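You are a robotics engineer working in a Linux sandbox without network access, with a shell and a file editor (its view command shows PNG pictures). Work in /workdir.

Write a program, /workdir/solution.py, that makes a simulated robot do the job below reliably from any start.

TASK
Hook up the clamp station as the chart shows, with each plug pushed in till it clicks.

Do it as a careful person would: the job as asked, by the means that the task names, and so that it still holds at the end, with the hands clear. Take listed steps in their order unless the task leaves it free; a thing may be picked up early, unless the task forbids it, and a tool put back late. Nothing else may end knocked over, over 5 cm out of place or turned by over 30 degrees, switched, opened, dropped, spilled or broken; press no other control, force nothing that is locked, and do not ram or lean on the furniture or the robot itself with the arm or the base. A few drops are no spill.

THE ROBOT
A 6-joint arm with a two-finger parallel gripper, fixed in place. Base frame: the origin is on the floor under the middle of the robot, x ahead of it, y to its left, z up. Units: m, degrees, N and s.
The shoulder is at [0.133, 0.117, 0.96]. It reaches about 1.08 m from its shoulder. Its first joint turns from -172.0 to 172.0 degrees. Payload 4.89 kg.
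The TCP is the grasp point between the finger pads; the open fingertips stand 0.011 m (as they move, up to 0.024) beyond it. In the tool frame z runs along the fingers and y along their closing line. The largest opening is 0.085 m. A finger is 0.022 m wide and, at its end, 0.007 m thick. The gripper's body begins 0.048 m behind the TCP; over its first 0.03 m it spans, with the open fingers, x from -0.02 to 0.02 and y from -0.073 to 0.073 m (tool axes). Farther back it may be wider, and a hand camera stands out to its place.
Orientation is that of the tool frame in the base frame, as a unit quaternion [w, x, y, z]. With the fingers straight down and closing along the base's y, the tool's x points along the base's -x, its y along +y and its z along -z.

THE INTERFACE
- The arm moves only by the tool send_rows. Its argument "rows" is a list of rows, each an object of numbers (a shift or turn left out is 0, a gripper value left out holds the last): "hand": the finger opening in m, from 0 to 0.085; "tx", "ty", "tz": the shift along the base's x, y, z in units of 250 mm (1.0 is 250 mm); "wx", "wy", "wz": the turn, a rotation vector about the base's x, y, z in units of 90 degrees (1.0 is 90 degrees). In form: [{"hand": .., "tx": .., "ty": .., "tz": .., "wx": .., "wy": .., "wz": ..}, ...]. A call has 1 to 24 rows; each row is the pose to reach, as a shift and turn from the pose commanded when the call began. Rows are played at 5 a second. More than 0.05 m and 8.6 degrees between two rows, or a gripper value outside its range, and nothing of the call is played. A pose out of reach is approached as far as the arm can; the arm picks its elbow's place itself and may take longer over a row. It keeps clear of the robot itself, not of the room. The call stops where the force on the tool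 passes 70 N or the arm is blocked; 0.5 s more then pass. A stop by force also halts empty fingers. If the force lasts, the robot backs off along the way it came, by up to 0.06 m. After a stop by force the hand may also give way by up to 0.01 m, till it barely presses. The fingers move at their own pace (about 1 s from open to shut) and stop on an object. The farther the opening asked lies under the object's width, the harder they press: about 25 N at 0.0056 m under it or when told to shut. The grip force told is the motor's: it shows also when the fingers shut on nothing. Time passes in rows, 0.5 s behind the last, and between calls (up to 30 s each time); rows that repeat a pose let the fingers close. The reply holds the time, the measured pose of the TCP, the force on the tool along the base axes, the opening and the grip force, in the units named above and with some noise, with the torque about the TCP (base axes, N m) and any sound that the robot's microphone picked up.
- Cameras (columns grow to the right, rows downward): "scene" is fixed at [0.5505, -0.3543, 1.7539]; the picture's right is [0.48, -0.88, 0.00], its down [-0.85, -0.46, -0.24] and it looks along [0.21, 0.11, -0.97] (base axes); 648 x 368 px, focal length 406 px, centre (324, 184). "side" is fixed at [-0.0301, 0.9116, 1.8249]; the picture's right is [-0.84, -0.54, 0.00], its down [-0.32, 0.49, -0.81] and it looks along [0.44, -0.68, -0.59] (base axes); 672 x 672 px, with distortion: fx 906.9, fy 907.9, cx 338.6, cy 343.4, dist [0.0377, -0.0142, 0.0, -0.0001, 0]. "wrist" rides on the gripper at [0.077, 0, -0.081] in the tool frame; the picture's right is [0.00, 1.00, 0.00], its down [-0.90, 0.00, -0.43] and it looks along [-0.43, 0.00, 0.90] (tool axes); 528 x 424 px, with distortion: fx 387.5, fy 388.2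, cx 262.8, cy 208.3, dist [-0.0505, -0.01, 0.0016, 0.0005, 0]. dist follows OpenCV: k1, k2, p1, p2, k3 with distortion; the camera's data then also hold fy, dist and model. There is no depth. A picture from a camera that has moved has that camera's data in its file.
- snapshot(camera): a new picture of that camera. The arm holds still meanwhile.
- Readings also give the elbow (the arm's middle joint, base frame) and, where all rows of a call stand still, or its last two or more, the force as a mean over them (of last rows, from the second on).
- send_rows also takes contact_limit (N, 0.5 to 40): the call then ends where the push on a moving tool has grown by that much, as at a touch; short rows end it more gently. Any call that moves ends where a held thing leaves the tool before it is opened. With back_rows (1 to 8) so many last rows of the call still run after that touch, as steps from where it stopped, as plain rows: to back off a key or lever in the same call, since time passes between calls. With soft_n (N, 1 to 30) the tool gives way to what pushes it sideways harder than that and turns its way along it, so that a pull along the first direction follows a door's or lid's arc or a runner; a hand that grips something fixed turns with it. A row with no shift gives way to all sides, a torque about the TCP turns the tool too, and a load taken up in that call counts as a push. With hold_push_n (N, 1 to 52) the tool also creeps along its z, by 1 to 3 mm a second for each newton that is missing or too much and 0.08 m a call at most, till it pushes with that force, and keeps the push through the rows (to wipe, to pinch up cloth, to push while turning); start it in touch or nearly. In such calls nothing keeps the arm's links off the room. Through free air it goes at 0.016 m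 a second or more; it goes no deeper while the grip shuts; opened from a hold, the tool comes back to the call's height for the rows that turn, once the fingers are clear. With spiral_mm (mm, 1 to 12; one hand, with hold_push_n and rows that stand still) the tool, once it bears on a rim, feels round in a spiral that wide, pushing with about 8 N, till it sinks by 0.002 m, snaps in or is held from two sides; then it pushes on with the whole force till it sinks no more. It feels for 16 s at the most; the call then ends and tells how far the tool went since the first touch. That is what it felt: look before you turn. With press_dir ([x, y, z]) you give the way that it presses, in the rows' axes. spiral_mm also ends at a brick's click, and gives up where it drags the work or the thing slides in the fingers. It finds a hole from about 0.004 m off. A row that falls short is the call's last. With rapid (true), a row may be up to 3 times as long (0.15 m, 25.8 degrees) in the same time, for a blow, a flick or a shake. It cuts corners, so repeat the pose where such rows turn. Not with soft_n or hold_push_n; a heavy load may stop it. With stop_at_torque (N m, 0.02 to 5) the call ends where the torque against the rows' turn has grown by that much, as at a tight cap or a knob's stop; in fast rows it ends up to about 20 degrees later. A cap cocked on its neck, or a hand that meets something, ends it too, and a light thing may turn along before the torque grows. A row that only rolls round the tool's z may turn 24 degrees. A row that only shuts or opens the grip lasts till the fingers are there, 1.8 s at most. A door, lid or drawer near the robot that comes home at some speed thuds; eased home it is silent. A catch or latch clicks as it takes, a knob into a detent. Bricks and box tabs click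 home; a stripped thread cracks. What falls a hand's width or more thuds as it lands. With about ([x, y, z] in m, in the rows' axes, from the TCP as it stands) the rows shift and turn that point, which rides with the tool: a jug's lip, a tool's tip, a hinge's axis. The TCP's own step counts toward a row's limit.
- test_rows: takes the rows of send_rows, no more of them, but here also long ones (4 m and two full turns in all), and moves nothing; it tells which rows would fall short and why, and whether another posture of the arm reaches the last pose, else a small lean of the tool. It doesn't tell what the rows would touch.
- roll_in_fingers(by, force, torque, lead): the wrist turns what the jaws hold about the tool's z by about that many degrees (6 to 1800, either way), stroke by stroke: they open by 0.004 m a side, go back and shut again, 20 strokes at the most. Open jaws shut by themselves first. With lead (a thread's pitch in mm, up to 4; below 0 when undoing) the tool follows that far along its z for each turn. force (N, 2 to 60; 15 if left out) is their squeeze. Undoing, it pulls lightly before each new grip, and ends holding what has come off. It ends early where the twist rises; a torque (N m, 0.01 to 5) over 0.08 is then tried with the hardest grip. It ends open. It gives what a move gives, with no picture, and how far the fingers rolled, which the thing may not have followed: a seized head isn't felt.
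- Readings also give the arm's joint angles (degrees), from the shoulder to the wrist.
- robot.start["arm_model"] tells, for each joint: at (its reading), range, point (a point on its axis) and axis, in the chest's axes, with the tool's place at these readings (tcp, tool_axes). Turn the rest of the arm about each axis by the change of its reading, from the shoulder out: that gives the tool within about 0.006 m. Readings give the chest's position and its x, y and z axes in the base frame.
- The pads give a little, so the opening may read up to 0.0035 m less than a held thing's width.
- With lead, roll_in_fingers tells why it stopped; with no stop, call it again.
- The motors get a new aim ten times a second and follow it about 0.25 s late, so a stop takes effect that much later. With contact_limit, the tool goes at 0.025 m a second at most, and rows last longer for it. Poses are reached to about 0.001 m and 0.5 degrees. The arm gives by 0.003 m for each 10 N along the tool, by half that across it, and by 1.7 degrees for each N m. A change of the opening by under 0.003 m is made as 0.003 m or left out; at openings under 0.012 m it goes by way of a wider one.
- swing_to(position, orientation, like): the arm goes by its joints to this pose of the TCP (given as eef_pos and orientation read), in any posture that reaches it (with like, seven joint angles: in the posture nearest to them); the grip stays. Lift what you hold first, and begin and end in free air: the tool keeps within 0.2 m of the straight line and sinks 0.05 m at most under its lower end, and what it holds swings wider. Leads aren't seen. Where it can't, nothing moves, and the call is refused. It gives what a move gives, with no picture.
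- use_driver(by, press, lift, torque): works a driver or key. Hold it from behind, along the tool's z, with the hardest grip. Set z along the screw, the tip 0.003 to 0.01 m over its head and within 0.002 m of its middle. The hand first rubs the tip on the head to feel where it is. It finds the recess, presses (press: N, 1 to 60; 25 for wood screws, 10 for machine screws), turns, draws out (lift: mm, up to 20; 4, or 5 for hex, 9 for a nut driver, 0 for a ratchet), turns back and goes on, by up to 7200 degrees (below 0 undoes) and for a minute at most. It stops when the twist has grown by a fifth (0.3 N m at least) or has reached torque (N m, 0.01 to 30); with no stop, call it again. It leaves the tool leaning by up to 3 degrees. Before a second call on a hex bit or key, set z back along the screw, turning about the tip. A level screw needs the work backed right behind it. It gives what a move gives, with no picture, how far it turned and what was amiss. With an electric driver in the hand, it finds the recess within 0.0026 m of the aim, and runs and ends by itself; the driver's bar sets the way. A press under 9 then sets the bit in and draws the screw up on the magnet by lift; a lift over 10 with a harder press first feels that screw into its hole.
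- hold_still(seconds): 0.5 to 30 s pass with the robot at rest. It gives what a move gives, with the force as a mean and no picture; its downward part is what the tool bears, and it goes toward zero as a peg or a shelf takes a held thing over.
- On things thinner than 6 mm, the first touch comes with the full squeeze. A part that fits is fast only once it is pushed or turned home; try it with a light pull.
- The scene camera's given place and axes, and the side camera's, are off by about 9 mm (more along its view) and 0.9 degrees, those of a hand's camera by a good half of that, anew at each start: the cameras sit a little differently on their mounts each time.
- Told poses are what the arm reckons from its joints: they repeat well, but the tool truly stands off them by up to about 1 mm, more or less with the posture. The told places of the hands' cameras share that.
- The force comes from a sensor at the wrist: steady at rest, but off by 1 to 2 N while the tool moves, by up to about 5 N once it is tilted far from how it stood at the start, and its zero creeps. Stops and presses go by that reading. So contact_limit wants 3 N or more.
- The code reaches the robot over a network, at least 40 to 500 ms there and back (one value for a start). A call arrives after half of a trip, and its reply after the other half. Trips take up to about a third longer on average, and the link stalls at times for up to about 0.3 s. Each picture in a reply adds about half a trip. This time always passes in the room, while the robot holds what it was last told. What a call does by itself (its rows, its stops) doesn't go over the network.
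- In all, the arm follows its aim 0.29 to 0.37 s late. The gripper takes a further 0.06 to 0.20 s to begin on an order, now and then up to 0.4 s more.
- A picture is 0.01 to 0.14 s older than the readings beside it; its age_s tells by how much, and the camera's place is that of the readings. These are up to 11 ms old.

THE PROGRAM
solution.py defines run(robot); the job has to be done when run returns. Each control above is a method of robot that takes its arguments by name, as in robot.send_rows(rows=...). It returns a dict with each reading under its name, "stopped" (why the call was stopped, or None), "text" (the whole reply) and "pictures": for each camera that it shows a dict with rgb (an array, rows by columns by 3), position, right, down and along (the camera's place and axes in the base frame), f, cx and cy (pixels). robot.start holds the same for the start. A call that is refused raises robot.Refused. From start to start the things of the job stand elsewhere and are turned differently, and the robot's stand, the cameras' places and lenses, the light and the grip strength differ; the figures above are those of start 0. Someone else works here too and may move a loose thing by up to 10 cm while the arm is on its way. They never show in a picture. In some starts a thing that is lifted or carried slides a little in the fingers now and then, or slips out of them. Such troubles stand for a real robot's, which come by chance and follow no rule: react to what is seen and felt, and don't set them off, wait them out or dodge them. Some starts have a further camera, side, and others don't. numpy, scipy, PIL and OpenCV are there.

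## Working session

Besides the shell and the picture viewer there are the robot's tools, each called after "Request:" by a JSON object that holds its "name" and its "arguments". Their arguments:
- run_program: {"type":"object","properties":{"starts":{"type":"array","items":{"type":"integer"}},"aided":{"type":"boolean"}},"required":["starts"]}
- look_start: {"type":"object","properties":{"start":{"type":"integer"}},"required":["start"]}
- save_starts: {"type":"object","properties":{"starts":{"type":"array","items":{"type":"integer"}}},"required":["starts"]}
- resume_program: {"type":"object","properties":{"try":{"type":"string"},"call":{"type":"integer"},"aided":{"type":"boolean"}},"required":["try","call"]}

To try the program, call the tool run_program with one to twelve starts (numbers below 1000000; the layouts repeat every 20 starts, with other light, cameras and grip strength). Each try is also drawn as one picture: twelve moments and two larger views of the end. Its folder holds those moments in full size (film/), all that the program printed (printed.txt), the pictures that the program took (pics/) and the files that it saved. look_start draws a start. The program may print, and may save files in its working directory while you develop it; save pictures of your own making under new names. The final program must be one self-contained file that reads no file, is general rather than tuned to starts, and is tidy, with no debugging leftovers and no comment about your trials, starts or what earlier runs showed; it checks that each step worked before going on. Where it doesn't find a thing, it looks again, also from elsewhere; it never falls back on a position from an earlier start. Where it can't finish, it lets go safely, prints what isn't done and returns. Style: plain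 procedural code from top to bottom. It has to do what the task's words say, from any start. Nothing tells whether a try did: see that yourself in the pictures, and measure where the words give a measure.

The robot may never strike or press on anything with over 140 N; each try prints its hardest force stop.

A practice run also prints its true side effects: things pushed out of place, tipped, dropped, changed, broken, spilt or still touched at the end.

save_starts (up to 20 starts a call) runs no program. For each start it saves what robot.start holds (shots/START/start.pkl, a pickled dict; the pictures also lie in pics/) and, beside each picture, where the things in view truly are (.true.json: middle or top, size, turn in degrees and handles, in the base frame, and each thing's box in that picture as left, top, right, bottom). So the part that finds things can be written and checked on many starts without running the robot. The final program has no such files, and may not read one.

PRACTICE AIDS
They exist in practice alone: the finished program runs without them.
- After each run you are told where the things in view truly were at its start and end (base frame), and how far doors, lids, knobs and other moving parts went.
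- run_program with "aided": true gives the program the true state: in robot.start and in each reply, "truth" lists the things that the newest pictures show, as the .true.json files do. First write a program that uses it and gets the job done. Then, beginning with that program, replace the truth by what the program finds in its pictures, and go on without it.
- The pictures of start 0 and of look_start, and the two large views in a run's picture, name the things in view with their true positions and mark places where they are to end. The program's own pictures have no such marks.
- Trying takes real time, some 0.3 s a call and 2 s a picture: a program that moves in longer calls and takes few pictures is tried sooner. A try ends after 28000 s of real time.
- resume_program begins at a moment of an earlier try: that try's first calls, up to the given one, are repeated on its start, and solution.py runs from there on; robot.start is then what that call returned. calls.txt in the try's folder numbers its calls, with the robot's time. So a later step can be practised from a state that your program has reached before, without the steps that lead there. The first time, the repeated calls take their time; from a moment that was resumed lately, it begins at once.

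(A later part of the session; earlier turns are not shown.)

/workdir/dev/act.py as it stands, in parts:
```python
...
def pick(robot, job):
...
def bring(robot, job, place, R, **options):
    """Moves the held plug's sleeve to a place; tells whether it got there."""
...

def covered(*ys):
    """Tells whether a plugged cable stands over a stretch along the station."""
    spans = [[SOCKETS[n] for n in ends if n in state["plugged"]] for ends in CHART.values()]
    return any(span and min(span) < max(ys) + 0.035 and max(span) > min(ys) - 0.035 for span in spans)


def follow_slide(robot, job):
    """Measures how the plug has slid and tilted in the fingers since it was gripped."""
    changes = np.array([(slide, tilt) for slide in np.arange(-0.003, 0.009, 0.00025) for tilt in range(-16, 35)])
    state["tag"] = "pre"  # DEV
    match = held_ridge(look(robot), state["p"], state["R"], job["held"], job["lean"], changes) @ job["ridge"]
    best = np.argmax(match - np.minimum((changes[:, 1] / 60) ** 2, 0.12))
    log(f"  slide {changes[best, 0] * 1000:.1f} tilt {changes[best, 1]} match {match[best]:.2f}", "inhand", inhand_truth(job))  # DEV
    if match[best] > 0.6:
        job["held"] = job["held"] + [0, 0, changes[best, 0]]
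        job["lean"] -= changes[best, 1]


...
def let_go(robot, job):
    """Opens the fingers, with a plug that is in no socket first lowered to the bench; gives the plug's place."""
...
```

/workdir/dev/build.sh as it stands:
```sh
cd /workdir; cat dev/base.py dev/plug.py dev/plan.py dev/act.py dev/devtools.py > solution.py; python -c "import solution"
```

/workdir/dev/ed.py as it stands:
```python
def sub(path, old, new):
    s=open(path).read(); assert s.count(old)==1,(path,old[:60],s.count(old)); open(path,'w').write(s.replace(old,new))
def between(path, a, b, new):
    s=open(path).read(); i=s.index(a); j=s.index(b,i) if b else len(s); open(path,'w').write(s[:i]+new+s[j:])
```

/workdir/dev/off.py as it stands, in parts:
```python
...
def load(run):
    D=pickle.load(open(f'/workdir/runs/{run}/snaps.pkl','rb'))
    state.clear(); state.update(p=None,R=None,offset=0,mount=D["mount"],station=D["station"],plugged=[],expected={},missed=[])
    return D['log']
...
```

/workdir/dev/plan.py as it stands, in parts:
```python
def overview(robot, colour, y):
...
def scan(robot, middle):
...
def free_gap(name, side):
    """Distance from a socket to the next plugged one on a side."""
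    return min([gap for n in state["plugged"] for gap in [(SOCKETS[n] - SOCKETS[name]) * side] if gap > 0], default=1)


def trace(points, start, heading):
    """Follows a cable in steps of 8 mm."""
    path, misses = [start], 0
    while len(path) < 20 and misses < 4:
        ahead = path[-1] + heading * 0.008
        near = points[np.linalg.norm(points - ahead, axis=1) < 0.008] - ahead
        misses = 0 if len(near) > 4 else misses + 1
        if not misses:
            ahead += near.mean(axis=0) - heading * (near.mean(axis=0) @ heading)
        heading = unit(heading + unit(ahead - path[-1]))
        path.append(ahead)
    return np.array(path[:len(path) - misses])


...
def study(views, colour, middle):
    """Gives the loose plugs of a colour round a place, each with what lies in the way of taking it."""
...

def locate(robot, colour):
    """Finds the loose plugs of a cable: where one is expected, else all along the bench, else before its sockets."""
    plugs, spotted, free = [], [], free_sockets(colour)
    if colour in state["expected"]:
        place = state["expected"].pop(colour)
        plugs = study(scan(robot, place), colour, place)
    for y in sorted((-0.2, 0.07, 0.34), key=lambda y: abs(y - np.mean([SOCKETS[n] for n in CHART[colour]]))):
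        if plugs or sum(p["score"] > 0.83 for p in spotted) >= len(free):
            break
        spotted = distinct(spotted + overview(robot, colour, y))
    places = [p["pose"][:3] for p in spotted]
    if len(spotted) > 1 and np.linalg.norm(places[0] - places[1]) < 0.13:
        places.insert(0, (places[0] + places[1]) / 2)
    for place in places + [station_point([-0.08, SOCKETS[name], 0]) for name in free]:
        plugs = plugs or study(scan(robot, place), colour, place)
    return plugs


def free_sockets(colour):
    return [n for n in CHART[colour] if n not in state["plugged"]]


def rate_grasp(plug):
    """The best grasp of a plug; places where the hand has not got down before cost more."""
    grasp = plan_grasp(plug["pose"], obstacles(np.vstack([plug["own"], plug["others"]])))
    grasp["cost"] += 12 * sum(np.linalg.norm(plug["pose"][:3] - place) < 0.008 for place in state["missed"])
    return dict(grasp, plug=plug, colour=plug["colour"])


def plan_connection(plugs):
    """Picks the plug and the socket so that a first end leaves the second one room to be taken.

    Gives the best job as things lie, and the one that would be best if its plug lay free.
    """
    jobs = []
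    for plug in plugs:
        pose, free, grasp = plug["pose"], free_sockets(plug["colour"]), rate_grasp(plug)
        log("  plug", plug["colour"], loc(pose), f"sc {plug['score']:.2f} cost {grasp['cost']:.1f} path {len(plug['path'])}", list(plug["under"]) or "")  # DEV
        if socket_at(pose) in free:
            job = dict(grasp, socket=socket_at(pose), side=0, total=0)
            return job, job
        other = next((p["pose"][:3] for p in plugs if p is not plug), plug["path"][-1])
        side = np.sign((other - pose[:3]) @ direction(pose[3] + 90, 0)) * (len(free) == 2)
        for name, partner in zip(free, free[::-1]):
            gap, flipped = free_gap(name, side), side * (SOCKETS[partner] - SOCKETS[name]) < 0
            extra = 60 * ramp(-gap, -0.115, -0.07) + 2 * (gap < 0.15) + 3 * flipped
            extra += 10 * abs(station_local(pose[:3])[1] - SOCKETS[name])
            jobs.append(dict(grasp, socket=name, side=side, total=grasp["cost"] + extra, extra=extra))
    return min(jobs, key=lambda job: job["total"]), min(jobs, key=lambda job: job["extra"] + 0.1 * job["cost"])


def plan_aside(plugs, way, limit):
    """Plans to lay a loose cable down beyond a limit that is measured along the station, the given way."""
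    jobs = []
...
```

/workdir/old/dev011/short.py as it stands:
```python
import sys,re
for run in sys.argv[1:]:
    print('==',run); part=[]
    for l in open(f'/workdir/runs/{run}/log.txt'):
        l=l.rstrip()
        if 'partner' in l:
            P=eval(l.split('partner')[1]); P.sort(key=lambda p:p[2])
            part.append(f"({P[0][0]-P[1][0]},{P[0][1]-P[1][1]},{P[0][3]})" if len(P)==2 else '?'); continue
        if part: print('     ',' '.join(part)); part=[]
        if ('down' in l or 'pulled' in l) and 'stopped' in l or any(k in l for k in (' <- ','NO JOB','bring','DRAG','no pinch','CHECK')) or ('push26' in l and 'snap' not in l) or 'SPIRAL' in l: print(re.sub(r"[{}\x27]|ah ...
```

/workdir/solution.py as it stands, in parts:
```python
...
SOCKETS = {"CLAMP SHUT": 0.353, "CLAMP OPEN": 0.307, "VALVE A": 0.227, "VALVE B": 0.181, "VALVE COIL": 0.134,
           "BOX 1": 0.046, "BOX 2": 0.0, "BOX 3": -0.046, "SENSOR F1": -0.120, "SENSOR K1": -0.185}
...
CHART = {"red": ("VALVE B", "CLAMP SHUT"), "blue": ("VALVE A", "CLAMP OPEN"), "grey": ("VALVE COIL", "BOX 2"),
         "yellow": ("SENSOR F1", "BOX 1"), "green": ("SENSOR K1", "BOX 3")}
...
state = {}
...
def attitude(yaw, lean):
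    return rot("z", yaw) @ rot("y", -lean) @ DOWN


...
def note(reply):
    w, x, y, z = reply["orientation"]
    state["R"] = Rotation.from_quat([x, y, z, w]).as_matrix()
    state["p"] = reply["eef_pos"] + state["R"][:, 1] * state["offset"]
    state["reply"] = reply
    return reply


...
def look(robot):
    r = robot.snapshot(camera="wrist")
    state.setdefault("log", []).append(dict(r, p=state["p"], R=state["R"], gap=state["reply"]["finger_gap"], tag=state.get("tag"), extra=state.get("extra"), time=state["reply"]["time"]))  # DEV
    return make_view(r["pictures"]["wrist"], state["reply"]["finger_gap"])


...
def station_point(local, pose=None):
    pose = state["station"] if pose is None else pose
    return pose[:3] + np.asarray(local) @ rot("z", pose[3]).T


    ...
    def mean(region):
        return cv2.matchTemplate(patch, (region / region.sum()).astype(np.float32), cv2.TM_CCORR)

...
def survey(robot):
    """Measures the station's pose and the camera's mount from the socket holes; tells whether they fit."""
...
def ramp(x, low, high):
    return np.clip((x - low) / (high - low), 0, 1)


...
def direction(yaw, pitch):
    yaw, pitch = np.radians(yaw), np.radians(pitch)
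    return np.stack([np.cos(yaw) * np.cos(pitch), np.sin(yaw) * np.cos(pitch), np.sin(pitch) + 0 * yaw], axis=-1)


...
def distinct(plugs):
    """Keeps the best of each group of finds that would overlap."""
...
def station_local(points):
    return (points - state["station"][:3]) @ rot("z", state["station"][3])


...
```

Request:
{"name": "run_program", "arguments": {"starts": [24,26,44,46,64,66,31,59]}}

```text
start 24: the program ran to its end; ended at 806 s after 390 calls; force stops 0; side effects: none; picture: runs/015_start24/film.png
truly, at the start (base frame, m): blue hose middle [0.75, 0.141, 0.744]; blue plug middle [0.856, 0.148, 0.748], turned -106.0 degrees; blue plug middle [0.836, 0.079, 0.748], turned -106.0 degrees; red hose middle [0.66, -0.01, 0.744]; red plug middle [0.767, -0.015, 0.748], turned -112.0 degrees; red plug middle [0.74, -0.082, 0.748], turned -112.0 degrees; grey lead middle [0.714, -0.216, 0.747]; grey plug middle [0.797, -0.149, 0.748], turned -71.0 degrees; grey plug middle [0.818, -0.218, 0.748], turned -69.0 degrees; yellow lead middle [0.692, -0.302, 0.745]; yellow plug middle [0.795, -0.282, 0.749], turned -101.0 degrees; yellow plug middle [0.784, -0.358, 0.748], turned -99.0 degrees; green lead middle [0.64, -0.397, 0.743]; green plug middle [0.743, -0.419, 0.748], turned -121.0 degrees; green plug middle [0.705, -0.48, 0.748], turned -121.0 degrees
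truly, at the end (base frame, m): blue hose middle [0.771, -0.007, 0.779]; blue plug middle [0.87, 0.032, 0.792], turned -90.0 degrees; blue plug middle [0.87, -0.048, 0.792], turned -90.0 degrees; red hose middle [0.777, -0.008, 0.78]; red plug middle [0.87, 0.078, 0.792], turned -89.0 degrees; red plug middle [0.87, -0.094, 0.792], turned -91.0 degrees; grey lead middle [0.791, -0.226, 0.77]; grey plug middle [0.868, -0.142, 0.792], turned -88.0 degrees; grey plug middle [0.868, -0.275, 0.791], turned -89.0 degrees; yellow lead middle [0.822, -0.281, 0.783]; yellow plug middle [0.868, -0.394, 0.792], turned -92.0 degrees; yellow plug middle [0.868, -0.229, 0.792], turned -89.0 degrees; green lead middle [0.788, -0.382, 0.775]; green plug middle [0.868, -0.46, 0.792], turned -90.0 degrees; green plug middle [0.868, -0.321, 0.792], turned -90.0 degrees
Done: all ten plugs are home.
cpu 19 pics 123 time 805.5

start 26: the program ran to its end; ended at 978 s after 548 calls; force stops 0; side effects: none; picture: runs/015_start26/film.png
truly, at the start (base frame, m): blue hose middle [0.54, 0.17, 0.744]; blue plug middle [0.646, 0.184, 0.748], turned -102.0 degrees; blue plug middle [0.631, 0.114, 0.748], turned -102.0 degrees; red hose middle [0.582, -0.112, 0.746]; red plug middle [0.68, -0.073, 0.748], turned -89.0 degrees; red plug middle [0.686, -0.144, 0.748], turned -89.0 degrees; grey lead middle [0.582, -0.145, 0.744]; grey plug middle [0.681, -0.109, 0.748], turned -90.0 degrees; grey plug middle [0.681, -0.181, 0.748], turned -90.0 degrees; yellow lead middle [0.542, -0.311, 0.747]; yellow plug middle [0.622, -0.228, 0.748], turned -59.0 degrees; yellow plug middle [0.638, -0.304, 0.748], turned -61.0 degrees; green lead middle [0.555, -0.399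, 0.745]; green plug middle [0.642, -0.366, 0.749], turned -95.0 degrees; green plug middle [0.666, -0.43, 0.748], turned -90.0 degrees
truly, at the end (base frame, m): blue hose middle [0.621, 0.043, 0.78]; blue plug middle [0.72, 0.082, 0.792], turned -90.0 degrees; blue plug middle [0.72, 0.002, 0.792], turned -90.0 degrees; red hose middle [0.627, 0.041, 0.781]; red plug middle [0.72, 0.128, 0.792], turned -89.0 degrees; red plug middle [0.72, -0.044, 0.792], turned -91.0 degrees; grey lead middle [0.624, -0.158, 0.775]; grey plug middle [0.718, -0.091, 0.792], turned -90.0 degrees; grey plug middle [0.718, -0.225, 0.792], turned -90.0 degrees; yellow lead middle [0.641, -0.276, 0.785]; yellow plug middle [0.719, -0.345, 0.792], turned -90.0 degrees; yellow plug middle [0.718, -0.18, 0.792], turned -88.0 degrees; green lead middle [0.645, -0.314, 0.776]; green plug middle [0.718, -0.409, 0.792], turned -93.0 degrees; green plug middle [0.718, -0.271, 0.792], turned -91.0 degrees
Done: all ten plugs are home.
cpu 28 pics 171 time 977.6

start 44: the program ran to its end; ended at 706 s after 401 calls; force stops 0; side effects: none; picture: runs/015_start44/film.png
truly, at the start (base frame, m): blue hose middle [0.75, 0.141, 0.744]; blue plug middle [0.856, 0.148, 0.748], turned -106.0 degrees; blue plug middle [0.836, 0.079, 0.748], turned -106.0 degrees; red hose middle [0.66, -0.01, 0.744]; red plug middle [0.767, -0.015, 0.748], turned -112.0 degrees; red plug middle [0.74, -0.082, 0.748], turned -112.0 degrees; grey lead middle [0.714, -0.216, 0.747]; grey plug middle [0.797, -0.149, 0.748], turned -71.0 degrees; grey plug middle [0.818, -0.218, 0.748], turned -69.0 degrees; yellow lead middle [0.692, -0.302, 0.745]; yellow plug middle [0.795, -0.282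, 0.749], turned -101.0 degrees; yellow plug middle [0.784, -0.358, 0.748], turned -99.0 degrees; green lead middle [0.64, -0.397, 0.743]; green plug middle [0.743, -0.419, 0.748], turned -121.0 degrees; green plug middle [0.705, -0.48, 0.748], turned -121.0 degrees
truly, at the end (base frame, m): blue hose middle [0.771, -0.007, 0.779]; blue plug middle [0.87, 0.032, 0.792], turned -90.0 degrees; blue plug middle [0.87, -0.048, 0.792], turned -90.0 degrees; red hose middle [0.777, -0.007, 0.78]; red plug middle [0.87, 0.078, 0.792], turned -89.0 degrees; red plug middle [0.87, -0.093, 0.792], turned -92.0 degrees; grey lead middle [0.783, -0.217, 0.774]; grey plug middle [0.868, -0.142, 0.792], turned -87.0 degrees; grey plug middle [0.868, -0.275, 0.792], turned -89.0 degrees; yellow lead middle [0.797, -0.288, 0.775]; yellow plug middle [0.868, -0.395, 0.792], turned -90.0 degrees; yellow plug middle [0.868, -0.229, 0.792], turned -90.0 degrees; green lead middle [0.786, -0.382, 0.786]; green plug middle [0.868, -0.46, 0.793], turned -91.0 degrees; green plug middle [0.868, -0.321, 0.792], turned -90.0 degrees
Done: all ten plugs are home.
cpu 20 pics 130 time 705.3

start 46: the program ran to its end; ended at 1072 s after 620 calls; force stops 0; side effects: none; picture: runs/015_start46/film.png
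truly, at the start (base frame, m): blue hose middle [0.54, 0.17, 0.744]; blue plug middle [0.646, 0.184, 0.748], turned -102.0 degrees; blue plug middle [0.631, 0.114, 0.748], turned -102.0 degrees; red hose middle [0.582, -0.112, 0.746]; red plug middle [0.68, -0.073, 0.748], turned -89.0 degrees; red plug middle [0.686, -0.144, 0.748], turned -89.0 degrees; grey lead middle [0.582, -0.145, 0.744]; grey plug middle [0.681, -0.109, 0.748], turned -90.0 degrees; grey plug middle [0.681, -0.181, 0.748], turned -90.0 degrees; yellow lead middle [0.542, -0.311, 0.747]; yellow plug middle [0.622, -0.228, 0.748], turned -59.0 degrees; yellow plug middle [0.638, -0.304, 0.748], turned -61.0 degrees; green lead middle [0.555, -0.399, 0.745]; green plug middle [0.642, -0.366, 0.749], turned -95.0 degrees; green plug middle [0.666, -0.43, 0.748], turned -90.0 degrees
truly, at the end (base frame, m): blue hose middle [0.62, 0.043, 0.781]; blue plug middle [0.72, 0.082, 0.792], turned -90.0 degrees; blue plug middle [0.72, 0.002, 0.792], turned -91.0 degrees; red hose middle [0.626, 0.041, 0.782]; red plug middle [0.72, 0.128, 0.792], turned -89.0 degrees; red plug middle [0.72, -0.044, 0.792], turned -90.0 degrees; grey lead middle [0.623, -0.156, 0.78]; grey plug middle [0.718, -0.091, 0.792], turned -89.0 degrees; grey plug middle [0.718, -0.224, 0.793], turned -93.0 degrees; yellow lead middle [0.637, -0.281, 0.777]; yellow plug middle [0.718, -0.179, 0.792], turned -89.0 degrees; yellow plug middle [0.718, -0.345, 0.792], turned -90.0 degrees; green lead middle [0.633, -0.327, 0.778]; green plug middle [0.718, -0.409, 0.792], turned -92.0 degrees; green plug middle [0.718, -0.271, 0.792], turned -89.0 degrees
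Done: all ten plugs are home.
cpu 34 pics 196 time 1071.6

start 64: the program ran to its end; ended at 1013 s after 550 calls; force stops 0; side effects: none; picture: runs/015_start64/film.png
truly, at the start (base frame, m): blue hose middle [0.75, 0.141, 0.744]; blue plug middle [0.856, 0.147, 0.748], turned -106.0 degrees; blue plug middle [0.836, 0.078, 0.748], turned -106.0 degrees; red hose middle [0.66, -0.011, 0.744]; red plug middle [0.767, -0.015, 0.748], turned -112.0 degrees; red plug middle [0.74, -0.082, 0.748], turned -112.0 degrees; grey lead middle [0.714, -0.216, 0.747]; grey plug middle [0.797, -0.149, 0.748], turned -71.0 degrees; grey plug middle [0.818, -0.218, 0.748], turned -69.0 degrees; yellow lead middle [0.692, -0.303, 0.745]; yellow plug middle [0.795, -0.282, 0.749], turned -101.0 degrees; yellow plug middle [0.784, -0.358, 0.748], turned -99.0 degrees; green lead middle [0.639, -0.397, 0.743]; green plug middle [0.743, -0.419, 0.748], turned -122.0 degrees; green plug middle [0.705, -0.48, 0.748], turned -121.0 degrees
truly, at the end (base frame, m): blue hose middle [0.771, -0.007, 0.78]; blue plug middle [0.87, 0.032, 0.792], turned -90.0 degrees; blue plug middle [0.87, -0.048, 0.792], turned -90.0 degrees; red hose middle [0.777, -0.009, 0.781]; red plug middle [0.87, 0.077, 0.792], turned -89.0 degrees; red plug middle [0.87, -0.094, 0.792], turned -91.0 degrees; grey lead middle [0.778, -0.225, 0.776]; grey plug middle [0.867, -0.143, 0.792], turned -87.0 degrees; grey plug middle [0.868, -0.275, 0.792], turned -90.0 degrees; yellow lead middle [0.776, -0.313, 0.778]; yellow plug middle [0.868, -0.229, 0.792], turned -90.0 degrees; yellow plug middle [0.868, -0.395, 0.792], turned -90.0 degrees; green lead middle [0.792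, -0.383, 0.777]; green plug middle [0.868, -0.46, 0.792], turned -90.0 degrees; green plug middle [0.868, -0.321, 0.792], turned -90.0 degrees
Done: all ten plugs are home.
cpu 32 pics 181 time 1012.4

start 66: the program ran to its end; ended at 1006 s after 511 calls; force stops 0; side effects: none; picture: runs/015_start66/film.png
truly, at the start (base frame, m): blue hose middle [0.54, 0.17, 0.744]; blue plug middle [0.646, 0.184, 0.748], turned -102.0 degrees; blue plug middle [0.631, 0.114, 0.748], turned -102.0 degrees; red hose middle [0.582, -0.112, 0.746]; red plug middle [0.68, -0.073, 0.748], turned -89.0 degrees; red plug middle [0.686, -0.144, 0.748], turned -89.0 degrees; grey lead middle [0.582, -0.145, 0.744]; grey plug middle [0.681, -0.109, 0.748], turned -90.0 degrees; grey plug middle [0.681, -0.181, 0.748], turned -90.0 degrees; yellow lead middle [0.542, -0.311, 0.747]; yellow plug middle [0.622, -0.228, 0.748], turned -59.0 degrees; yellow plug middle [0.638, -0.304, 0.748], turned -61.0 degrees; green lead middle [0.555, -0.399, 0.745]; green plug middle [0.642, -0.366, 0.749], turned -95.0 degrees; green plug middle [0.666, -0.43, 0.748], turned -90.0 degrees
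truly, at the end (base frame, m): blue hose middle [0.62, 0.044, 0.781]; blue plug middle [0.72, 0.082, 0.792], turned -90.0 degrees; blue plug middle [0.72, 0.002, 0.792], turned -91.0 degrees; red hose middle [0.626, 0.042, 0.782]; red plug middle [0.72, 0.128, 0.792], turned -89.0 degrees; red plug middle [0.72, -0.043, 0.792], turned -92.0 degrees; grey lead middle [0.626, -0.155, 0.768]; grey plug middle [0.718, -0.091, 0.792], turned -90.0 degrees; grey plug middle [0.718, -0.225, 0.79], turned -90.0 degrees; yellow lead middle [0.627, -0.273, 0.781]; yellow plug middle [0.718, -0.179, 0.792], turned -90.0 degrees; yellow plug middle [0.718, -0.345, 0.792], turned -90.0 degrees; green lead middle [0.642, -0.334, 0.776]; green plug middle [0.718, -0.41, 0.792], turned -90.0 degrees; green plug middle [0.718, -0.271, 0.792], turned -90.0 degrees
Done: all ten plugs are home.
cpu 26 pics 165 time 1005.3

start 31: the program ran to its end; ended at 692 s after 432 calls; force stops 0; side effects: none; picture: runs/015_start31/film.png
truly, at the start (base frame, m): blue hose middle [0.504, 0.073, 0.738]; blue plug middle [0.587, 0.14, 0.749], turned -71.0 degrees; blue plug middle [0.61, 0.071, 0.748], turned -71.0 degrees; red hose middle [0.58, -0.057, 0.744]; red plug middle [0.662, 0.012, 0.748], turned -70.0 degrees; red plug middle [0.687, -0.056, 0.748], turned -70.0 degrees; grey lead middle [0.626, -0.177, 0.744]; grey plug middle [0.722, -0.134, 0.748], turned -86.0 degrees; grey plug middle [0.727, -0.206, 0.748], turned -86.0 degrees; yellow lead middle [0.62, -0.324, 0.744]; yellow plug middle [0.701, -0.257, 0.748], turned -71.0 degrees; yellow plug middle [0.725, -0.325, 0.748], turned -71.0 degrees; green lead middle [0.614, -0.489, 0.744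]; green plug middle [0.691, -0.417, 0.748], turned -67.0 degrees; green plug middle [0.719, -0.484, 0.748], turned -67.0 degrees
truly, at the end (base frame, m): blue hose middle [0.67, 0.043, 0.78]; blue plug middle [0.77, 0.082, 0.792], turned -90.0 degrees; blue plug middle [0.77, 0.002, 0.792], turned -90.0 degrees; red hose middle [0.676, 0.043, 0.781]; red plug middle [0.77, 0.128, 0.792], turned -89.0 degrees; red plug middle [0.769, -0.043, 0.792], turned -93.0 degrees; grey lead middle [0.674, -0.159, 0.774]; grey plug middle [0.768, -0.091, 0.792], turned -90.0 degrees; grey plug middle [0.768, -0.225, 0.792], turned -90.0 degrees; yellow lead middle [0.676, -0.263, 0.78]; yellow plug middle [0.769, -0.179, 0.792], turned -90.0 degrees; yellow plug middle [0.768, -0.345, 0.792], turned -90.0 degrees; green lead middle [0.688, -0.336, 0.778]; green plug middle [0.768, -0.41, 0.792], turned -90.0 degrees; green plug middle [0.768, -0.271, 0.792], turned -90.0 degrees
Done: all ten plugs are home.
cpu 24 pics 137 time 692.0

start 59: the program ran to its end; ended at 1114 s after 616 calls; force stops 0; side effects: none; picture: runs/015_start59/film.png
truly, at the start (base frame, m): blue hose middle [0.612, 0.132, 0.744]; blue plug middle [0.718, 0.12, 0.748], turned -116.0 degrees; blue plug middle [0.687, 0.055, 0.748], turned -116.0 degrees; red hose middle [0.634, -0.073, 0.744]; red plug middle [0.73, -0.026, 0.748], turned -84.0 degrees; red plug middle [0.738, -0.097, 0.748], turned -83.0 degrees; grey lead middle [0.618, -0.3, 0.744]; grey plug middle [0.715, -0.261, 0.748], turned -88.0 degrees; grey plug middle [0.718, -0.333, 0.748], turned -88.0 degrees; yellow lead middle [0.697, -0.294, 0.748]; yellow plug middle [0.794, -0.269, 0.748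], turned -94.0 degrees; yellow plug middle [0.789, -0.341, 0.748], turned -94.0 degrees; green lead middle [0.685, -0.44, 0.744]; green plug middle [0.79, -0.431, 0.748], turned -105.0 degrees; green plug middle [0.772, -0.5, 0.748], turned -105.0 degrees
truly, at the end (base frame, m): blue hose middle [0.72, -0.007, 0.78]; blue plug middle [0.82, 0.032, 0.792], turned -90.0 degrees; blue plug middle [0.82, -0.048, 0.792], turned -90.0 degrees; red hose middle [0.726, -0.008, 0.781]; red plug middle [0.82, 0.077, 0.792], turned -89.0 degrees; red plug middle [0.82, -0.094, 0.792], turned -91.0 degrees; grey lead middle [0.758, -0.23, 0.785]; grey plug middle [0.818, -0.141, 0.792], turned -90.0 degrees; grey plug middle [0.818, -0.275, 0.792], turned -90.0 degrees; yellow lead middle [0.736, -0.301, 0.778]; yellow plug middle [0.818, -0.229, 0.792], turned -90.0 degrees; yellow plug middle [0.818, -0.394, 0.792], turned -92.0 degrees; green lead middle [0.725, -0.392, 0.774]; green plug middle [0.818, -0.321, 0.793], turned -90.0 degrees; green plug middle [0.818, -0.46, 0.792], turned -90.0 degrees
Done: all ten plugs are home.
cpu 33 pics 202 time 1113.5
```

```bash
cd /workdir; cp solution.py old/sol015.py; python dev/short.py $(cd runs; ls -d 015_*) | sed -E 's/ cost 0.0 total [0-9.]+//g'; cat > dev/ends.py <<'EOF'
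import sys,pickle,cv2,numpy as np
ims=[]
for run in sys.argv[1:]:
    L=pickle.load(open(f'runs/{run}/snaps.pkl','rb'))['log']
    im=L[-6]['pictures']['wrist']['rgb'][60:,:,::-1].copy(); cv2.putText(im,run,(5,22),0,0.7,(0,255,255),2); ims.append(im)
while len(ims)%4: ims.append(ims[0]*0)
cv2.imwrite('v/a.png',cv2.resize(np.vstack([np.hstack(ims[i:i+4]) for i in range(0,len(ims),4)]),None,fx=.72,fy=.72,interpolation=cv2.INTER_AREA))
EOF
python dev/ends.py $(cd runs; ls -d 015_*)
```

```text
== 015_start24 15:B(-152,196,-22) 23:SHUT(-28,250,0) 32:OPEN(-36,425,-16) 40:A(-27,273,18)c8 54:LINKED yellow 54:ASIDE yellow [-96,-5,9,-11,-3] to [-0.085  0.089] 60:COIL(-93,123,16) 68:2(-56,51,-8) 76:F1(-85,87,19) 84:DRAG yellow at[-157,-69to[-211,-45 c7.3 90:1(-163,-84,-59) 99:K1(-147,-140,-33) 107:3(-123,-305,-55)
== 015_start26 16:B(-56,80,1) 24:SHUT(-28,229,-9) 33:OPEN(-96,411,-12) 41:A(-28,262,11)c3 50:COIL(-60,116,0) 58:DRAG grey at[-76,91to[-100,58 c3.7 64:2(-44,59,-2) 78:LINKED green 78:ASIDE green [-98,-141,9,-5,-3] to [-0.119 -0.051] 84:F1(-101,-82,27) 92:1(-93,-3,42)c13 100:K1(-118,-53,33) BRING[,2.9,90.8,-0.9]stop BRING[0.9,0.4,3.6] 102:CAUGHT [-131, -123, 43] 102:CAUGHT [-129, -121, 105] 102:CAUGHT [-130, -113, 116] 102:CAUGHT [-125, -119, 121] 106:K1(-123,-116,25) slide1.3/9.0/0.53 114:3(-46,-248,-1) 130:CHECK failed BOX 1 130:CHECK failed SENSOR F1 134:DRAG yellow at[-86,-151to[-122,-244 c4.8 135:pulled STOP [17.5 49.3 -1. ] 140:1(-25,-136,-8)c3 BRING[-1.2,-0.8,2.9] BRING[-8.3,0.5,-1.8]stop 147:1(-83,46,43,z12)c7 155:F1(-69,81,21)c5
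== 015_start31 15:B(-105,167,20) sp 23:DRAG red at[-80,224to[-108,255 c4.3 29:SHUT(-28,273,13) 38:OPEN(-205,363,19) 46:DRAG blue at[-65,219to[-84,241 c19.5 52:DRAG blue at[-88,219to[-114,243 c17.8 58:A(-28,220,-8)c10 67:2(-64,19,4) 75:DRAG grey at[-90,31to[-133,72 c6.4 81:COIL(-25,51,-1) 90:F1(-65,-102,19) 98:DRAG yellow at[-91,-82to[-116,-53 c5.9 104:1(-45,-51,0) 113:K1(-99,-194,22) 121:3(-51,-262,-10)
== 015_start44 15:B(-152,196,-22) 23:SHUT(-27,213,-18)c10 32:OPEN(-36,425,-16) 40:A(-27,278,20)c11 sp 54:LINKED yellow 54:ASIDE yellow [-96,-6,10,-11,-4] to [-0.085  0.089] 60:COIL(-93,123,19) 68:2(-52,52,-6) 76:F1(-84,86,19) SP!5.4 NOSNAP5.3 84:F1(-28,-118,-3,z52)c37 92:1(-130,-122,-60)c7 sp 101:K1(-147,-141,-33) sp 114:3(-85,-114,80)c3 slide1.8/-4.0/0.36
== 015_start46 16:B(-56,81,1) 24:SHUT(-28,237,-6) 33:OPEN(-96,411,-12) 41:A(-38,232,-5) sp 50:COIL(-60,118,1) sp 58:DRAG grey at[-83,88to[-108,58 c4.1 64:2(-43,57,-6) SP!2.5 NOSNAP2.4 72:2(-26,0,0,z53) 85:LINKED green 85:ASIDE green [-98,-141,9,-5,-5] to [-0.119 -0.051] 91:F1(-101,-81,29) 99:1(-105,-1,41)c11 sp 107:K1(-119,-46,36) BRING[,4.5,90.2,-0.8]stop BRING[2.7,1.9,6.7]stop 109:CAUGHT [-132, -124, 74] 109:CAUGHT [-129, -123, 103] 109:CAUGHT [-129, -115, 112] 109:CAUGHT [-126, -122, 117] 113:K1(-121,-114,23) sp 121:DRAG green at[-72,-228to[-84,-263 c2.6 127:3(-44,-264,-4) 143:CHECK failed BOX 1 143:CHECK failed SENSOR F1 147:DRAG yellow at[-83,-154to[-115,-241 c4.4 148:pulled STOP [13.6 40.  -0.2] 160:1(-25,-107,9) BRING[-1.9,-0.1,8.1]stop BRING[-0.3,-0.5,31.,]stop 166:1(-55,61,20) 174:DRAG yellow at[-102,-24to[-184,-97 c25.0 180:F1(-86,-26,75,z25)c7
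== 015_start59 15:B(-104,177,6) 23:SHUT(-28,227,-11) 32:OPEN(-123,399,-26) 40:A(-40,232,-5) 54:ASIDE yellow [-51,-65,8,-4,0] to [-0.07  -0.174] 64:ASIDE yellow [-69,-176,9,-17,0] to [-0.07  -0.206] cost 0.6 total 7.7 BRING[-0.5,0.3,12.5]stop BRING[-0.3,-0.1,12.4]stop 74:ASIDE yellow [-66,-202,9,-20,0] to [-0.07  -0.232] cost 14.9 total 15.7 DOWN[-0.8,1.2,5.2] 79:COIL(-130,-81,-35)c6 sp 87:DRAG grey at[-173,46to[-209,42 c7.1 93:2(-201,24,-79) SP!2.2 NOSNAP2.2 101:2(-27,0,0,z51) 108:F1(-104,-96,-64) sp 116:1(-32,-121,0,z79) GRIP0.0 129:1(-72,130,55)c38 BRING[-0.2,3.7,-1.3]stop SP!2.0 NOSNAP2.0 137:1(-28,49,-5,z54) 145:K1(-67,-228,-27) slide2.5/-4.0/0.82 SP!-0.5 NOSNAP-0.6 153:DRAG green at[-88,-173to[-122,-187 c3.9 159:K1(-58,-182,2) 167:3(-58,-61,26) sp 183:CHECK failed VALVE COIL 187:COIL(-24,132,4,z52) NOSNAP0.0
== 015_start64 15:B(-152,196,-22) 23:SHUT(-28,223,-13) slide0.3/0.0/0.67 32:OPEN(-36,425,-16) 40:A(-27,270,16)c6 54:LINKED yellow 54:ASIDE yellow [-96,-6,10,-11,-3] to [-0.085  0.089] 60:COIL(-93,123,20) 73:2(-22,-45,-43)c5 DOWN[-1.4,-0.4,3.8] 78:DRAG grey at[-91,6to[-168,25 c15.0 89:2(-195,26,-82) 97:F1(-83,87,18) BRING[,2.9,94.7,-1.3]stop BRING[,3.,,1.9,16.,]stop 103:F1(-100,-81,-10) 111:DRAG yellow at[-155,-17to[-157,-68 c8.1 117:DRAG yellow at[-116,-40to[-124,-59 c4.4 123:1(-70,-37,21)c3 132:K1(-147,-140,-32) 140:DRAG green at[-103,-219to[-150,-265 c6.6 146:3(-60,-271,-15) 162:CHECK failed BOX 2 166:2(-25,-1,2,z51) NOSNAP0.5
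== 015_start66 16:B(-56,80,2) sp 24:SHUT(-27,223,-13) slide-0.2/1.0/0.65 33:OPEN(-96,411,-12) sp 41:A(-32,241,0) 50:COIL(-60,119,0) 58:2(-47,50,-13) 72:LINKED green 72:ASIDE green [-98,-141,9,-5,-4] to [-0.119 -0.051] 78:F1(-102,-81,29) sp 86:1(-103,-2,45)c11 94:K1(-120,-49,35) BRING[,3.8,95.,-0.8]stop BRING[3.,1.4,7.1]stop 96:CAUGHT [-136, -120, 60] 96:CAUGHT [-133, -119, 101] 96:CAUGHT [-134, -112, 111] 96:CAUGHT [-130, -119, 118] 100:K1(-122,-115,22) 108:3(-40,-234,10) 124:CHECK failed BOX 1 124:CHECK failed SENSOR F1 135:1(-25,44,4,z52) NOSNAP-0.4 143:DRAG yellow at[-101,-15to[-107,-24 c24.0 149:F1(-53,-17,6)c14 sp
```

View /workdir/v/a.png

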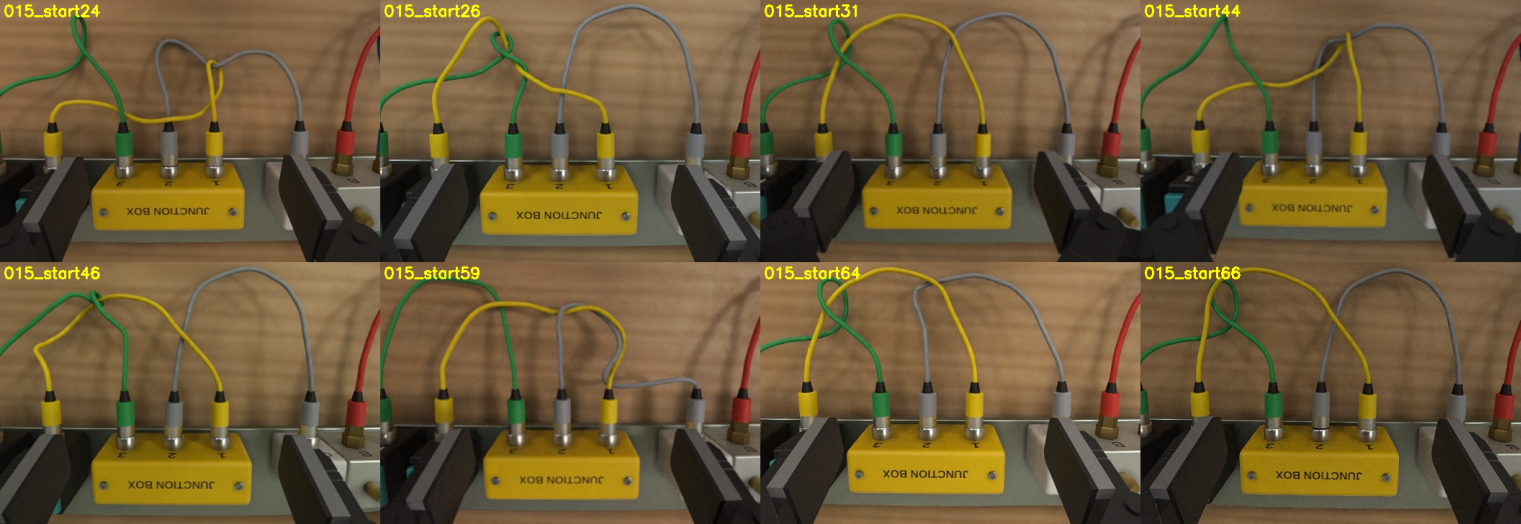

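```bash
cd /workdir; PYTHONPATH=dev python - <<'EOF'
from ed import *
between('dev/plan.py','def locate(','def free_sockets(','''def locate(robot, colour):
    """Finds the loose plugs of a cable: where one is expected, then all along the bench, then before its sockets."""
    plugs, spotted, free = [], [], free_sockets(colour)

    def look_round(place):
        new = [p for p in study(scan(robot, place), colour, place) if not known(p["pose"][:3])]
        return (plugs + new)[:len(free)]

    def known(place):
        return any(np.linalg.norm((place - p["pose"][:3]) * [1, 1, 0.3]) < 0.016 for p in plugs)

    if colour in state["expected"]:
        plugs = look_round(state["expected"].pop(colour))
    for y in sorted((-0.2, 0.07, 0.34), key=lambda y: abs(y - np.mean([SOCKETS[n] for n in CHART[colour]]))):
        if max(len(plugs), sum(p["score"] > 0.83 for p in spotted)) < len(free):
            spotted = distinct(spotted + overview(robot, colour, y))
    places = [p["pose"][:3] for p in spotted]
    if not plugs and len(places) > 1 and np.linalg.norm(places[0] - places[1]) < 0.13:
        plugs = look_round((places[0] + places[1]) / 2)
    for place in places:
        if len(plugs) < len(free) and not known(place):
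            plugs = look_round(place)
    for name in free:
        plugs = plugs or look_round(station_point([-0.08, SOCKETS[name], 0]))
    return plugs


''')
between('dev/plan.py','''        other = next((p["pose"][:3] for p in plugs''','''    return min(jobs, key=lambda job: job["total"]), min(''','''        other = next((p["pose"][:3] for p in plugs if p is not plug), plug["path"][-1])
        side = np.sign((other - pose[:3]) @ direction(pose[3] + 90, 0)) * (len(free) == 2)
        x, y, z = station_local(pose[:3])
        for name, partner in zip(free, free[::-1]):
            gap, flipped = free_gap(name, side), side * (SOCKETS[partner] - SOCKETS[name]) < 0
            trailing = station_local(other)[1] + 0.8 * (SOCKETS[name] - y)
            roomy = abs(station_local(other)[1] - y) > 0.12 and not covered(trailing)
            wound = x > -0.15 and z < -0.03 and any(a < y < b and not a <= SOCKETS[name] <= b for a, b in spans())
            extra = (60 * ramp(-gap, -0.115, -0.07) + 2 * (gap < 0.15)) * (not roomy) + 30 * wound + 3 * flipped
            extra += 10 * abs(y - SOCKETS[name])
            jobs.append(dict(grasp, socket=name, side=side, total=grasp["cost"] + extra, extra=extra))
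''')
between('dev/act.py','def covered(','def follow_slide(','')
sub('dev/plan.py','def trace(points','''def spans():
    """The stretches along the station that plugged cables stand over."""
    ends = [[SOCKETS[name] for name in names if name in state["plugged"]] for names in CHART.values()]
    return [(min(ys), max(ys)) for ys in ends if ys]


def covered(*ys):
    return any(low < max(ys) + 0.035 and high > min(ys) - 0.035 for low, high in spans())


def trace(points''')
EOF
sh dev/build.sh; cp solution.py /tmp/full.py; cat >> solution.py <<'EOF'


def main(robot):
    state.clear()
    state.update(offset=0.0, plugged=[], expected={}, missed=[])
    note(robot.start)
    survey(robot)
    level = [0.06, 0.10, 0.14][int(robot.start["pictures"]["wrist"]["f"] * 10) % 3]
    print("level", level)
    plugs = locate(robot, "grey")
    upper = locate(robot, "yellow")
    extent = station_local(np.vstack([plug["path"] for plug in plugs]))[:, 1]
    job = plan_aside(upper, -1, max(-extent) + 0.03)
    pick(robot, job)
    x, y, z = job["goal"]
    s = station_local(state["p"] + state["R"] @ job["held"])
    R = attitude(0, job["lean"])
    for place in ([s[0], s[1], s[2] + 0.004], [-0.08, s[1], level], [-0.08, y - 0.04, level]):
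        bring(robot, job, station_point(place), R)
        look(robot)
    bring(robot, job, station_point([x, y, z]), R)
    let_go(robot, job)
    scan(robot, station_point([-0.12, -0.1, 0]))
EOF
```

```text
(no output)
```

Request:
{"name": "run_program", "arguments": {"starts": [19,39,59,79,99], "aided": true}}

```text
start 19: the program ran to its end; ended at 100 s after 65 calls; force stops 0; side effects: none; picture: runs/016_start19/film.png
truly, at the start (base frame, m): blue hose middle [0.612, 0.132, 0.744]; blue plug middle [0.718, 0.121, 0.748], turned -116.0 degrees; blue plug middle [0.687, 0.056, 0.748], turned -116.0 degrees; red hose middle [0.634, -0.073, 0.744]; red plug middle [0.73, -0.026, 0.748], turned -84.0 degrees; red plug middle [0.738, -0.097, 0.748], turned -83.0 degrees; grey lead middle [0.618, -0.3, 0.744]; grey plug middle [0.715, -0.261, 0.748], turned -88.0 degrees; grey plug middle [0.718, -0.333, 0.748], turned -88.0 degrees; yellow lead middle [0.697, -0.293, 0.748]; yellow plug middle [0.794, -0.269, 0.748], turned -94.0 degrees; yellow plug middle [0.789, -0.341, 0.748], turned -94.0 degrees; green lead middle [0.685, -0.44, 0.744]; green plug middle [0.79, -0.43, 0.748], turned -105.0 degrees; green plug middle [0.772, -0.5, 0.748], turned -105.0 degrees
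truly, at the end (base frame, m): blue hose middle [0.612, 0.132, 0.744]; blue plug middle [0.718, 0.121, 0.748], turned -116.0 degrees; blue plug middle [0.687, 0.056, 0.748], turned -116.0 degrees; red hose middle [0.634, -0.073, 0.744]; red plug middle [0.73, -0.026, 0.748], turned -84.0 degrees; red plug middle [0.738, -0.097, 0.748], turned -83.0 degrees; grey lead middle [0.618, -0.3, 0.744]; grey plug middle [0.715, -0.261, 0.749], turned -88.0 degrees; grey plug middle [0.718, -0.332, 0.749], turned -87.0 degrees; yellow lead middle [0.695, -0.293, 0.748]; yellow plug middle [0.794, -0.269, 0.749], turned -94.0 degrees; yellow plug middle [0.784, -0.343, 0.749], turned -94.0 degrees; green lead middle [0.685, -0.439, 0.744]; green plug middle [0.792, -0.424, 0.748], turned -101.0 degrees; green plug middle [0.772, -0.5, 0.748], turned -105.0 degrees
level 0.14
cpu 4 pics 29 time 99.5

start 39: the program ran to its end; ended at 115 s after 65 calls; force stops 0; side effects: none; picture: runs/016_start39/film.png
truly, at the start (base frame, m): blue hose middle [0.612, 0.132, 0.744]; blue plug middle [0.718, 0.121, 0.748], turned -116.0 degrees; blue plug middle [0.687, 0.056, 0.748], turned -116.0 degrees; red hose middle [0.634, -0.073, 0.744]; red plug middle [0.73, -0.026, 0.748], turned -84.0 degrees; red plug middle [0.738, -0.097, 0.748], turned -83.0 degrees; grey lead middle [0.618, -0.3, 0.744]; grey plug middle [0.715, -0.261, 0.748], turned -88.0 degrees; grey plug middle [0.718, -0.333, 0.748], turned -88.0 degrees; yellow lead middle [0.697, -0.293, 0.748]; yellow plug middle [0.794, -0.269, 0.748], turned -94.0 degrees; yellow plug middle [0.789, -0.341, 0.748], turned -94.0 degrees; green lead middle [0.685, -0.44, 0.744]; green plug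 middle [0.79, -0.43, 0.748], turned -105.0 degrees; green plug middle [0.772, -0.5, 0.748], turned -105.0 degrees
truly, at the end (base frame, m): blue hose middle [0.612, 0.132, 0.744]; blue plug middle [0.718, 0.121, 0.748], turned -116.0 degrees; blue plug middle [0.687, 0.056, 0.748], turned -116.0 degrees; red hose middle [0.634, -0.073, 0.744]; red plug middle [0.73, -0.026, 0.748], turned -84.0 degrees; red plug middle [0.738, -0.097, 0.748], turned -83.0 degrees; grey lead middle [0.621, -0.307, 0.744]; grey plug middle [0.715, -0.312, 0.748], turned -112.0 degrees; grey plug middle [0.718, -0.334, 0.748], turned -90.0 degrees; yellow lead middle [0.661, -0.407, 0.748]; yellow plug middle [0.732, -0.31, 0.765], turned -50.0 degrees; yellow plug middle [0.77, -0.45, 0.748], turned -88.0 degrees; green lead middle [0.685, -0.44, 0.744]; green plug middle [0.792, -0.426, 0.748], turned -102.0 degrees; green plug middle [0.772, -0.5, 0.748], turned -105.0 degrees
level 0.14
cpu 4 pics 29 time 114.6

start 59: the program ran to its end; ended at 111 s after 65 calls; force stops 0; side effects: none; picture: runs/016_start59/film.png
truly, at the start (base frame, m): blue hose middle [0.612, 0.132, 0.744]; blue plug middle [0.718, 0.12, 0.748], turned -116.0 degrees; blue plug middle [0.687, 0.055, 0.748], turned -116.0 degrees; red hose middle [0.634, -0.073, 0.744]; red plug middle [0.73, -0.026, 0.748], turned -84.0 degrees; red plug middle [0.738, -0.097, 0.748], turned -83.0 degrees; grey lead middle [0.618, -0.3, 0.744]; grey plug middle [0.715, -0.261, 0.748], turned -88.0 degrees; grey plug middle [0.718, -0.333, 0.748], turned -88.0 degrees; yellow lead middle [0.697, -0.294, 0.748]; yellow plug middle [0.794, -0.269, 0.748], turned -94.0 degrees; yellow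 plug middle [0.789, -0.341, 0.748], turned -94.0 degrees; green lead middle [0.685, -0.44, 0.744]; green plug middle [0.79, -0.431, 0.748], turned -105.0 degrees; green plug middle [0.772, -0.5, 0.748], turned -105.0 degrees
truly, at the end (base frame, m): blue hose middle [0.612, 0.132, 0.744]; blue plug middle [0.718, 0.12, 0.748], turned -116.0 degrees; blue plug middle [0.687, 0.055, 0.748], turned -116.0 degrees; red hose middle [0.634, -0.073, 0.744]; red plug middle [0.73, -0.026, 0.748], turned -84.0 degrees; red plug middle [0.738, -0.097, 0.748], turned -83.0 degrees; grey lead middle [0.621, -0.308, 0.744]; grey plug middle [0.716, -0.31, 0.748], turned -113.0 degrees; grey plug middle [0.717, -0.336, 0.749], turned -88.0 degrees; yellow lead middle [0.667, -0.387, 0.749]; yellow plug middle [0.744, -0.289, 0.752], turned -49.0 degrees; yellow plug middle [0.772, -0.447, 0.749], turned -96.0 degrees; green lead middle [0.685, -0.44, 0.744]; green plug middle [0.791, -0.425, 0.748], turned -102.0 degrees; green plug middle [0.772, -0.5, 0.748], turned -105.0 degrees
level 0.14
cpu 4 pics 29 time 111.0

start 79: the program ran to its end; ended at 111 s after 65 calls; force stops 0; side effects: none; picture: runs/016_start79/film.png
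truly, at the start (base frame, m): blue hose middle [0.612, 0.132, 0.744]; blue plug middle [0.718, 0.12, 0.748], turned -116.0 degrees; blue plug middle [0.687, 0.055, 0.748], turned -116.0 degrees; red hose middle [0.634, -0.073, 0.744]; red plug middle [0.73, -0.026, 0.748], turned -84.0 degrees; red plug middle [0.738, -0.097, 0.748], turned -83.0 degrees; grey lead middle [0.618, -0.3, 0.744]; grey plug middle [0.715, -0.261, 0.748], turned -88.0 degrees; grey plug middle [0.718, -0.333, 0.748], turned -88.0 degrees; yellow lead middle [0.697, -0.294, 0.748]; yellow plug middle [0.794, -0.269, 0.748], turned -94.0 degrees; yellow plug middle [0.789, -0.341, 0.748], turned -94.0 degrees; green lead middle [0.685, -0.44, 0.744]; green plug middle [0.79, -0.431, 0.748], turned -105.0 degrees; green plug middle [0.772, -0.5, 0.748], turned -105.0 degrees
truly, at the end (base frame, m): blue hose middle [0.612, 0.132, 0.744]; blue plug middle [0.718, 0.12, 0.748], turned -116.0 degrees; blue plug middle [0.687, 0.055, 0.748], turned -116.0 degrees; red hose middle [0.634, -0.073, 0.744]; red plug middle [0.73, -0.026, 0.748], turned -84.0 degrees; red plug middle [0.738, -0.097, 0.748], turned -83.0 degrees; grey lead middle [0.618, -0.3, 0.744]; grey plug middle [0.715, -0.261, 0.749], turned -88.0 degrees; grey plug middle [0.718, -0.333, 0.749], turned -88.0 degrees; yellow lead middle [0.694, -0.295, 0.748]; yellow plug middle [0.794, -0.269, 0.749], turned -94.0 degrees; yellow plug middle [0.782, -0.349, 0.749], turned -97.0 degrees; green lead middle [0.685, -0.44, 0.744]; green plug middle [0.792, -0.424, 0.748], turned -101.0 degrees; green plug middle [0.772, -0.5, 0.748], turned -105.0 degrees
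level 0.14
cpu 4 pics 29 time 110.3

start 99: the program ran to its end; ended at 110 s after 65 calls; force stops 0; side effects: none; picture: runs/016_start99/film.png
truly, at the start (base frame, m): blue hose middle [0.612, 0.132, 0.744]; blue plug middle [0.718, 0.121, 0.748], turned -116.0 degrees; blue plug middle [0.687, 0.056, 0.748], turned -116.0 degrees; red hose middle [0.634, -0.073, 0.744]; red plug middle [0.73, -0.026, 0.748], turned -84.0 degrees; red plug middle [0.738, -0.097, 0.748], turned -83.0 degrees; grey lead middle [0.618, -0.3, 0.744]; grey plug middle [0.715, -0.261, 0.748], turned -88.0 degrees; grey plug middle [0.718, -0.333, 0.748], turned -88.0 degrees; yellow lead middle [0.697, -0.293, 0.748]; yellow plug middle [0.794, -0.269, 0.748], turned -94.0 degrees; yellow plug middle [0.789, -0.341, 0.748], turned -94.0 degrees; green lead middle [0.685, -0.44, 0.744]; green plug middle [0.79, -0.43, 0.748], turned -105.0 degrees; green plug middle [0.772, -0.5, 0.748], turned -105.0 degrees
truly, at the end (base frame, m): blue hose middle [0.612, 0.132, 0.744]; blue plug middle [0.718, 0.121, 0.748], turned -116.0 degrees; blue plug middle [0.687, 0.056, 0.748], turned -116.0 degrees; red hose middle [0.634, -0.073, 0.744]; red plug middle [0.73, -0.026, 0.748], turned -84.0 degrees; red plug middle [0.738, -0.097, 0.748], turned -83.0 degrees; grey lead middle [0.616, -0.322, 0.744]; grey plug middle [0.707, -0.343, 0.749], turned -124.0 degrees; grey plug middle [0.706, -0.369, 0.748], turned -104.0 degrees; yellow lead middle [0.667, -0.426, 0.751]; yellow plug middle [0.75, -0.361, 0.752], turned -62.0 degrees; yellow plug middle [0.771, -0.448, 0.748], turned -83.0 degrees; green lead middle [0.685, -0.44, 0.744]; green plug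 middle [0.791, -0.427, 0.748], turned -104.0 degrees; green plug middle [0.772, -0.5, 0.748], turned -105.0 degrees
level 0.14
cpu 4 pics 29 time 109.7
```

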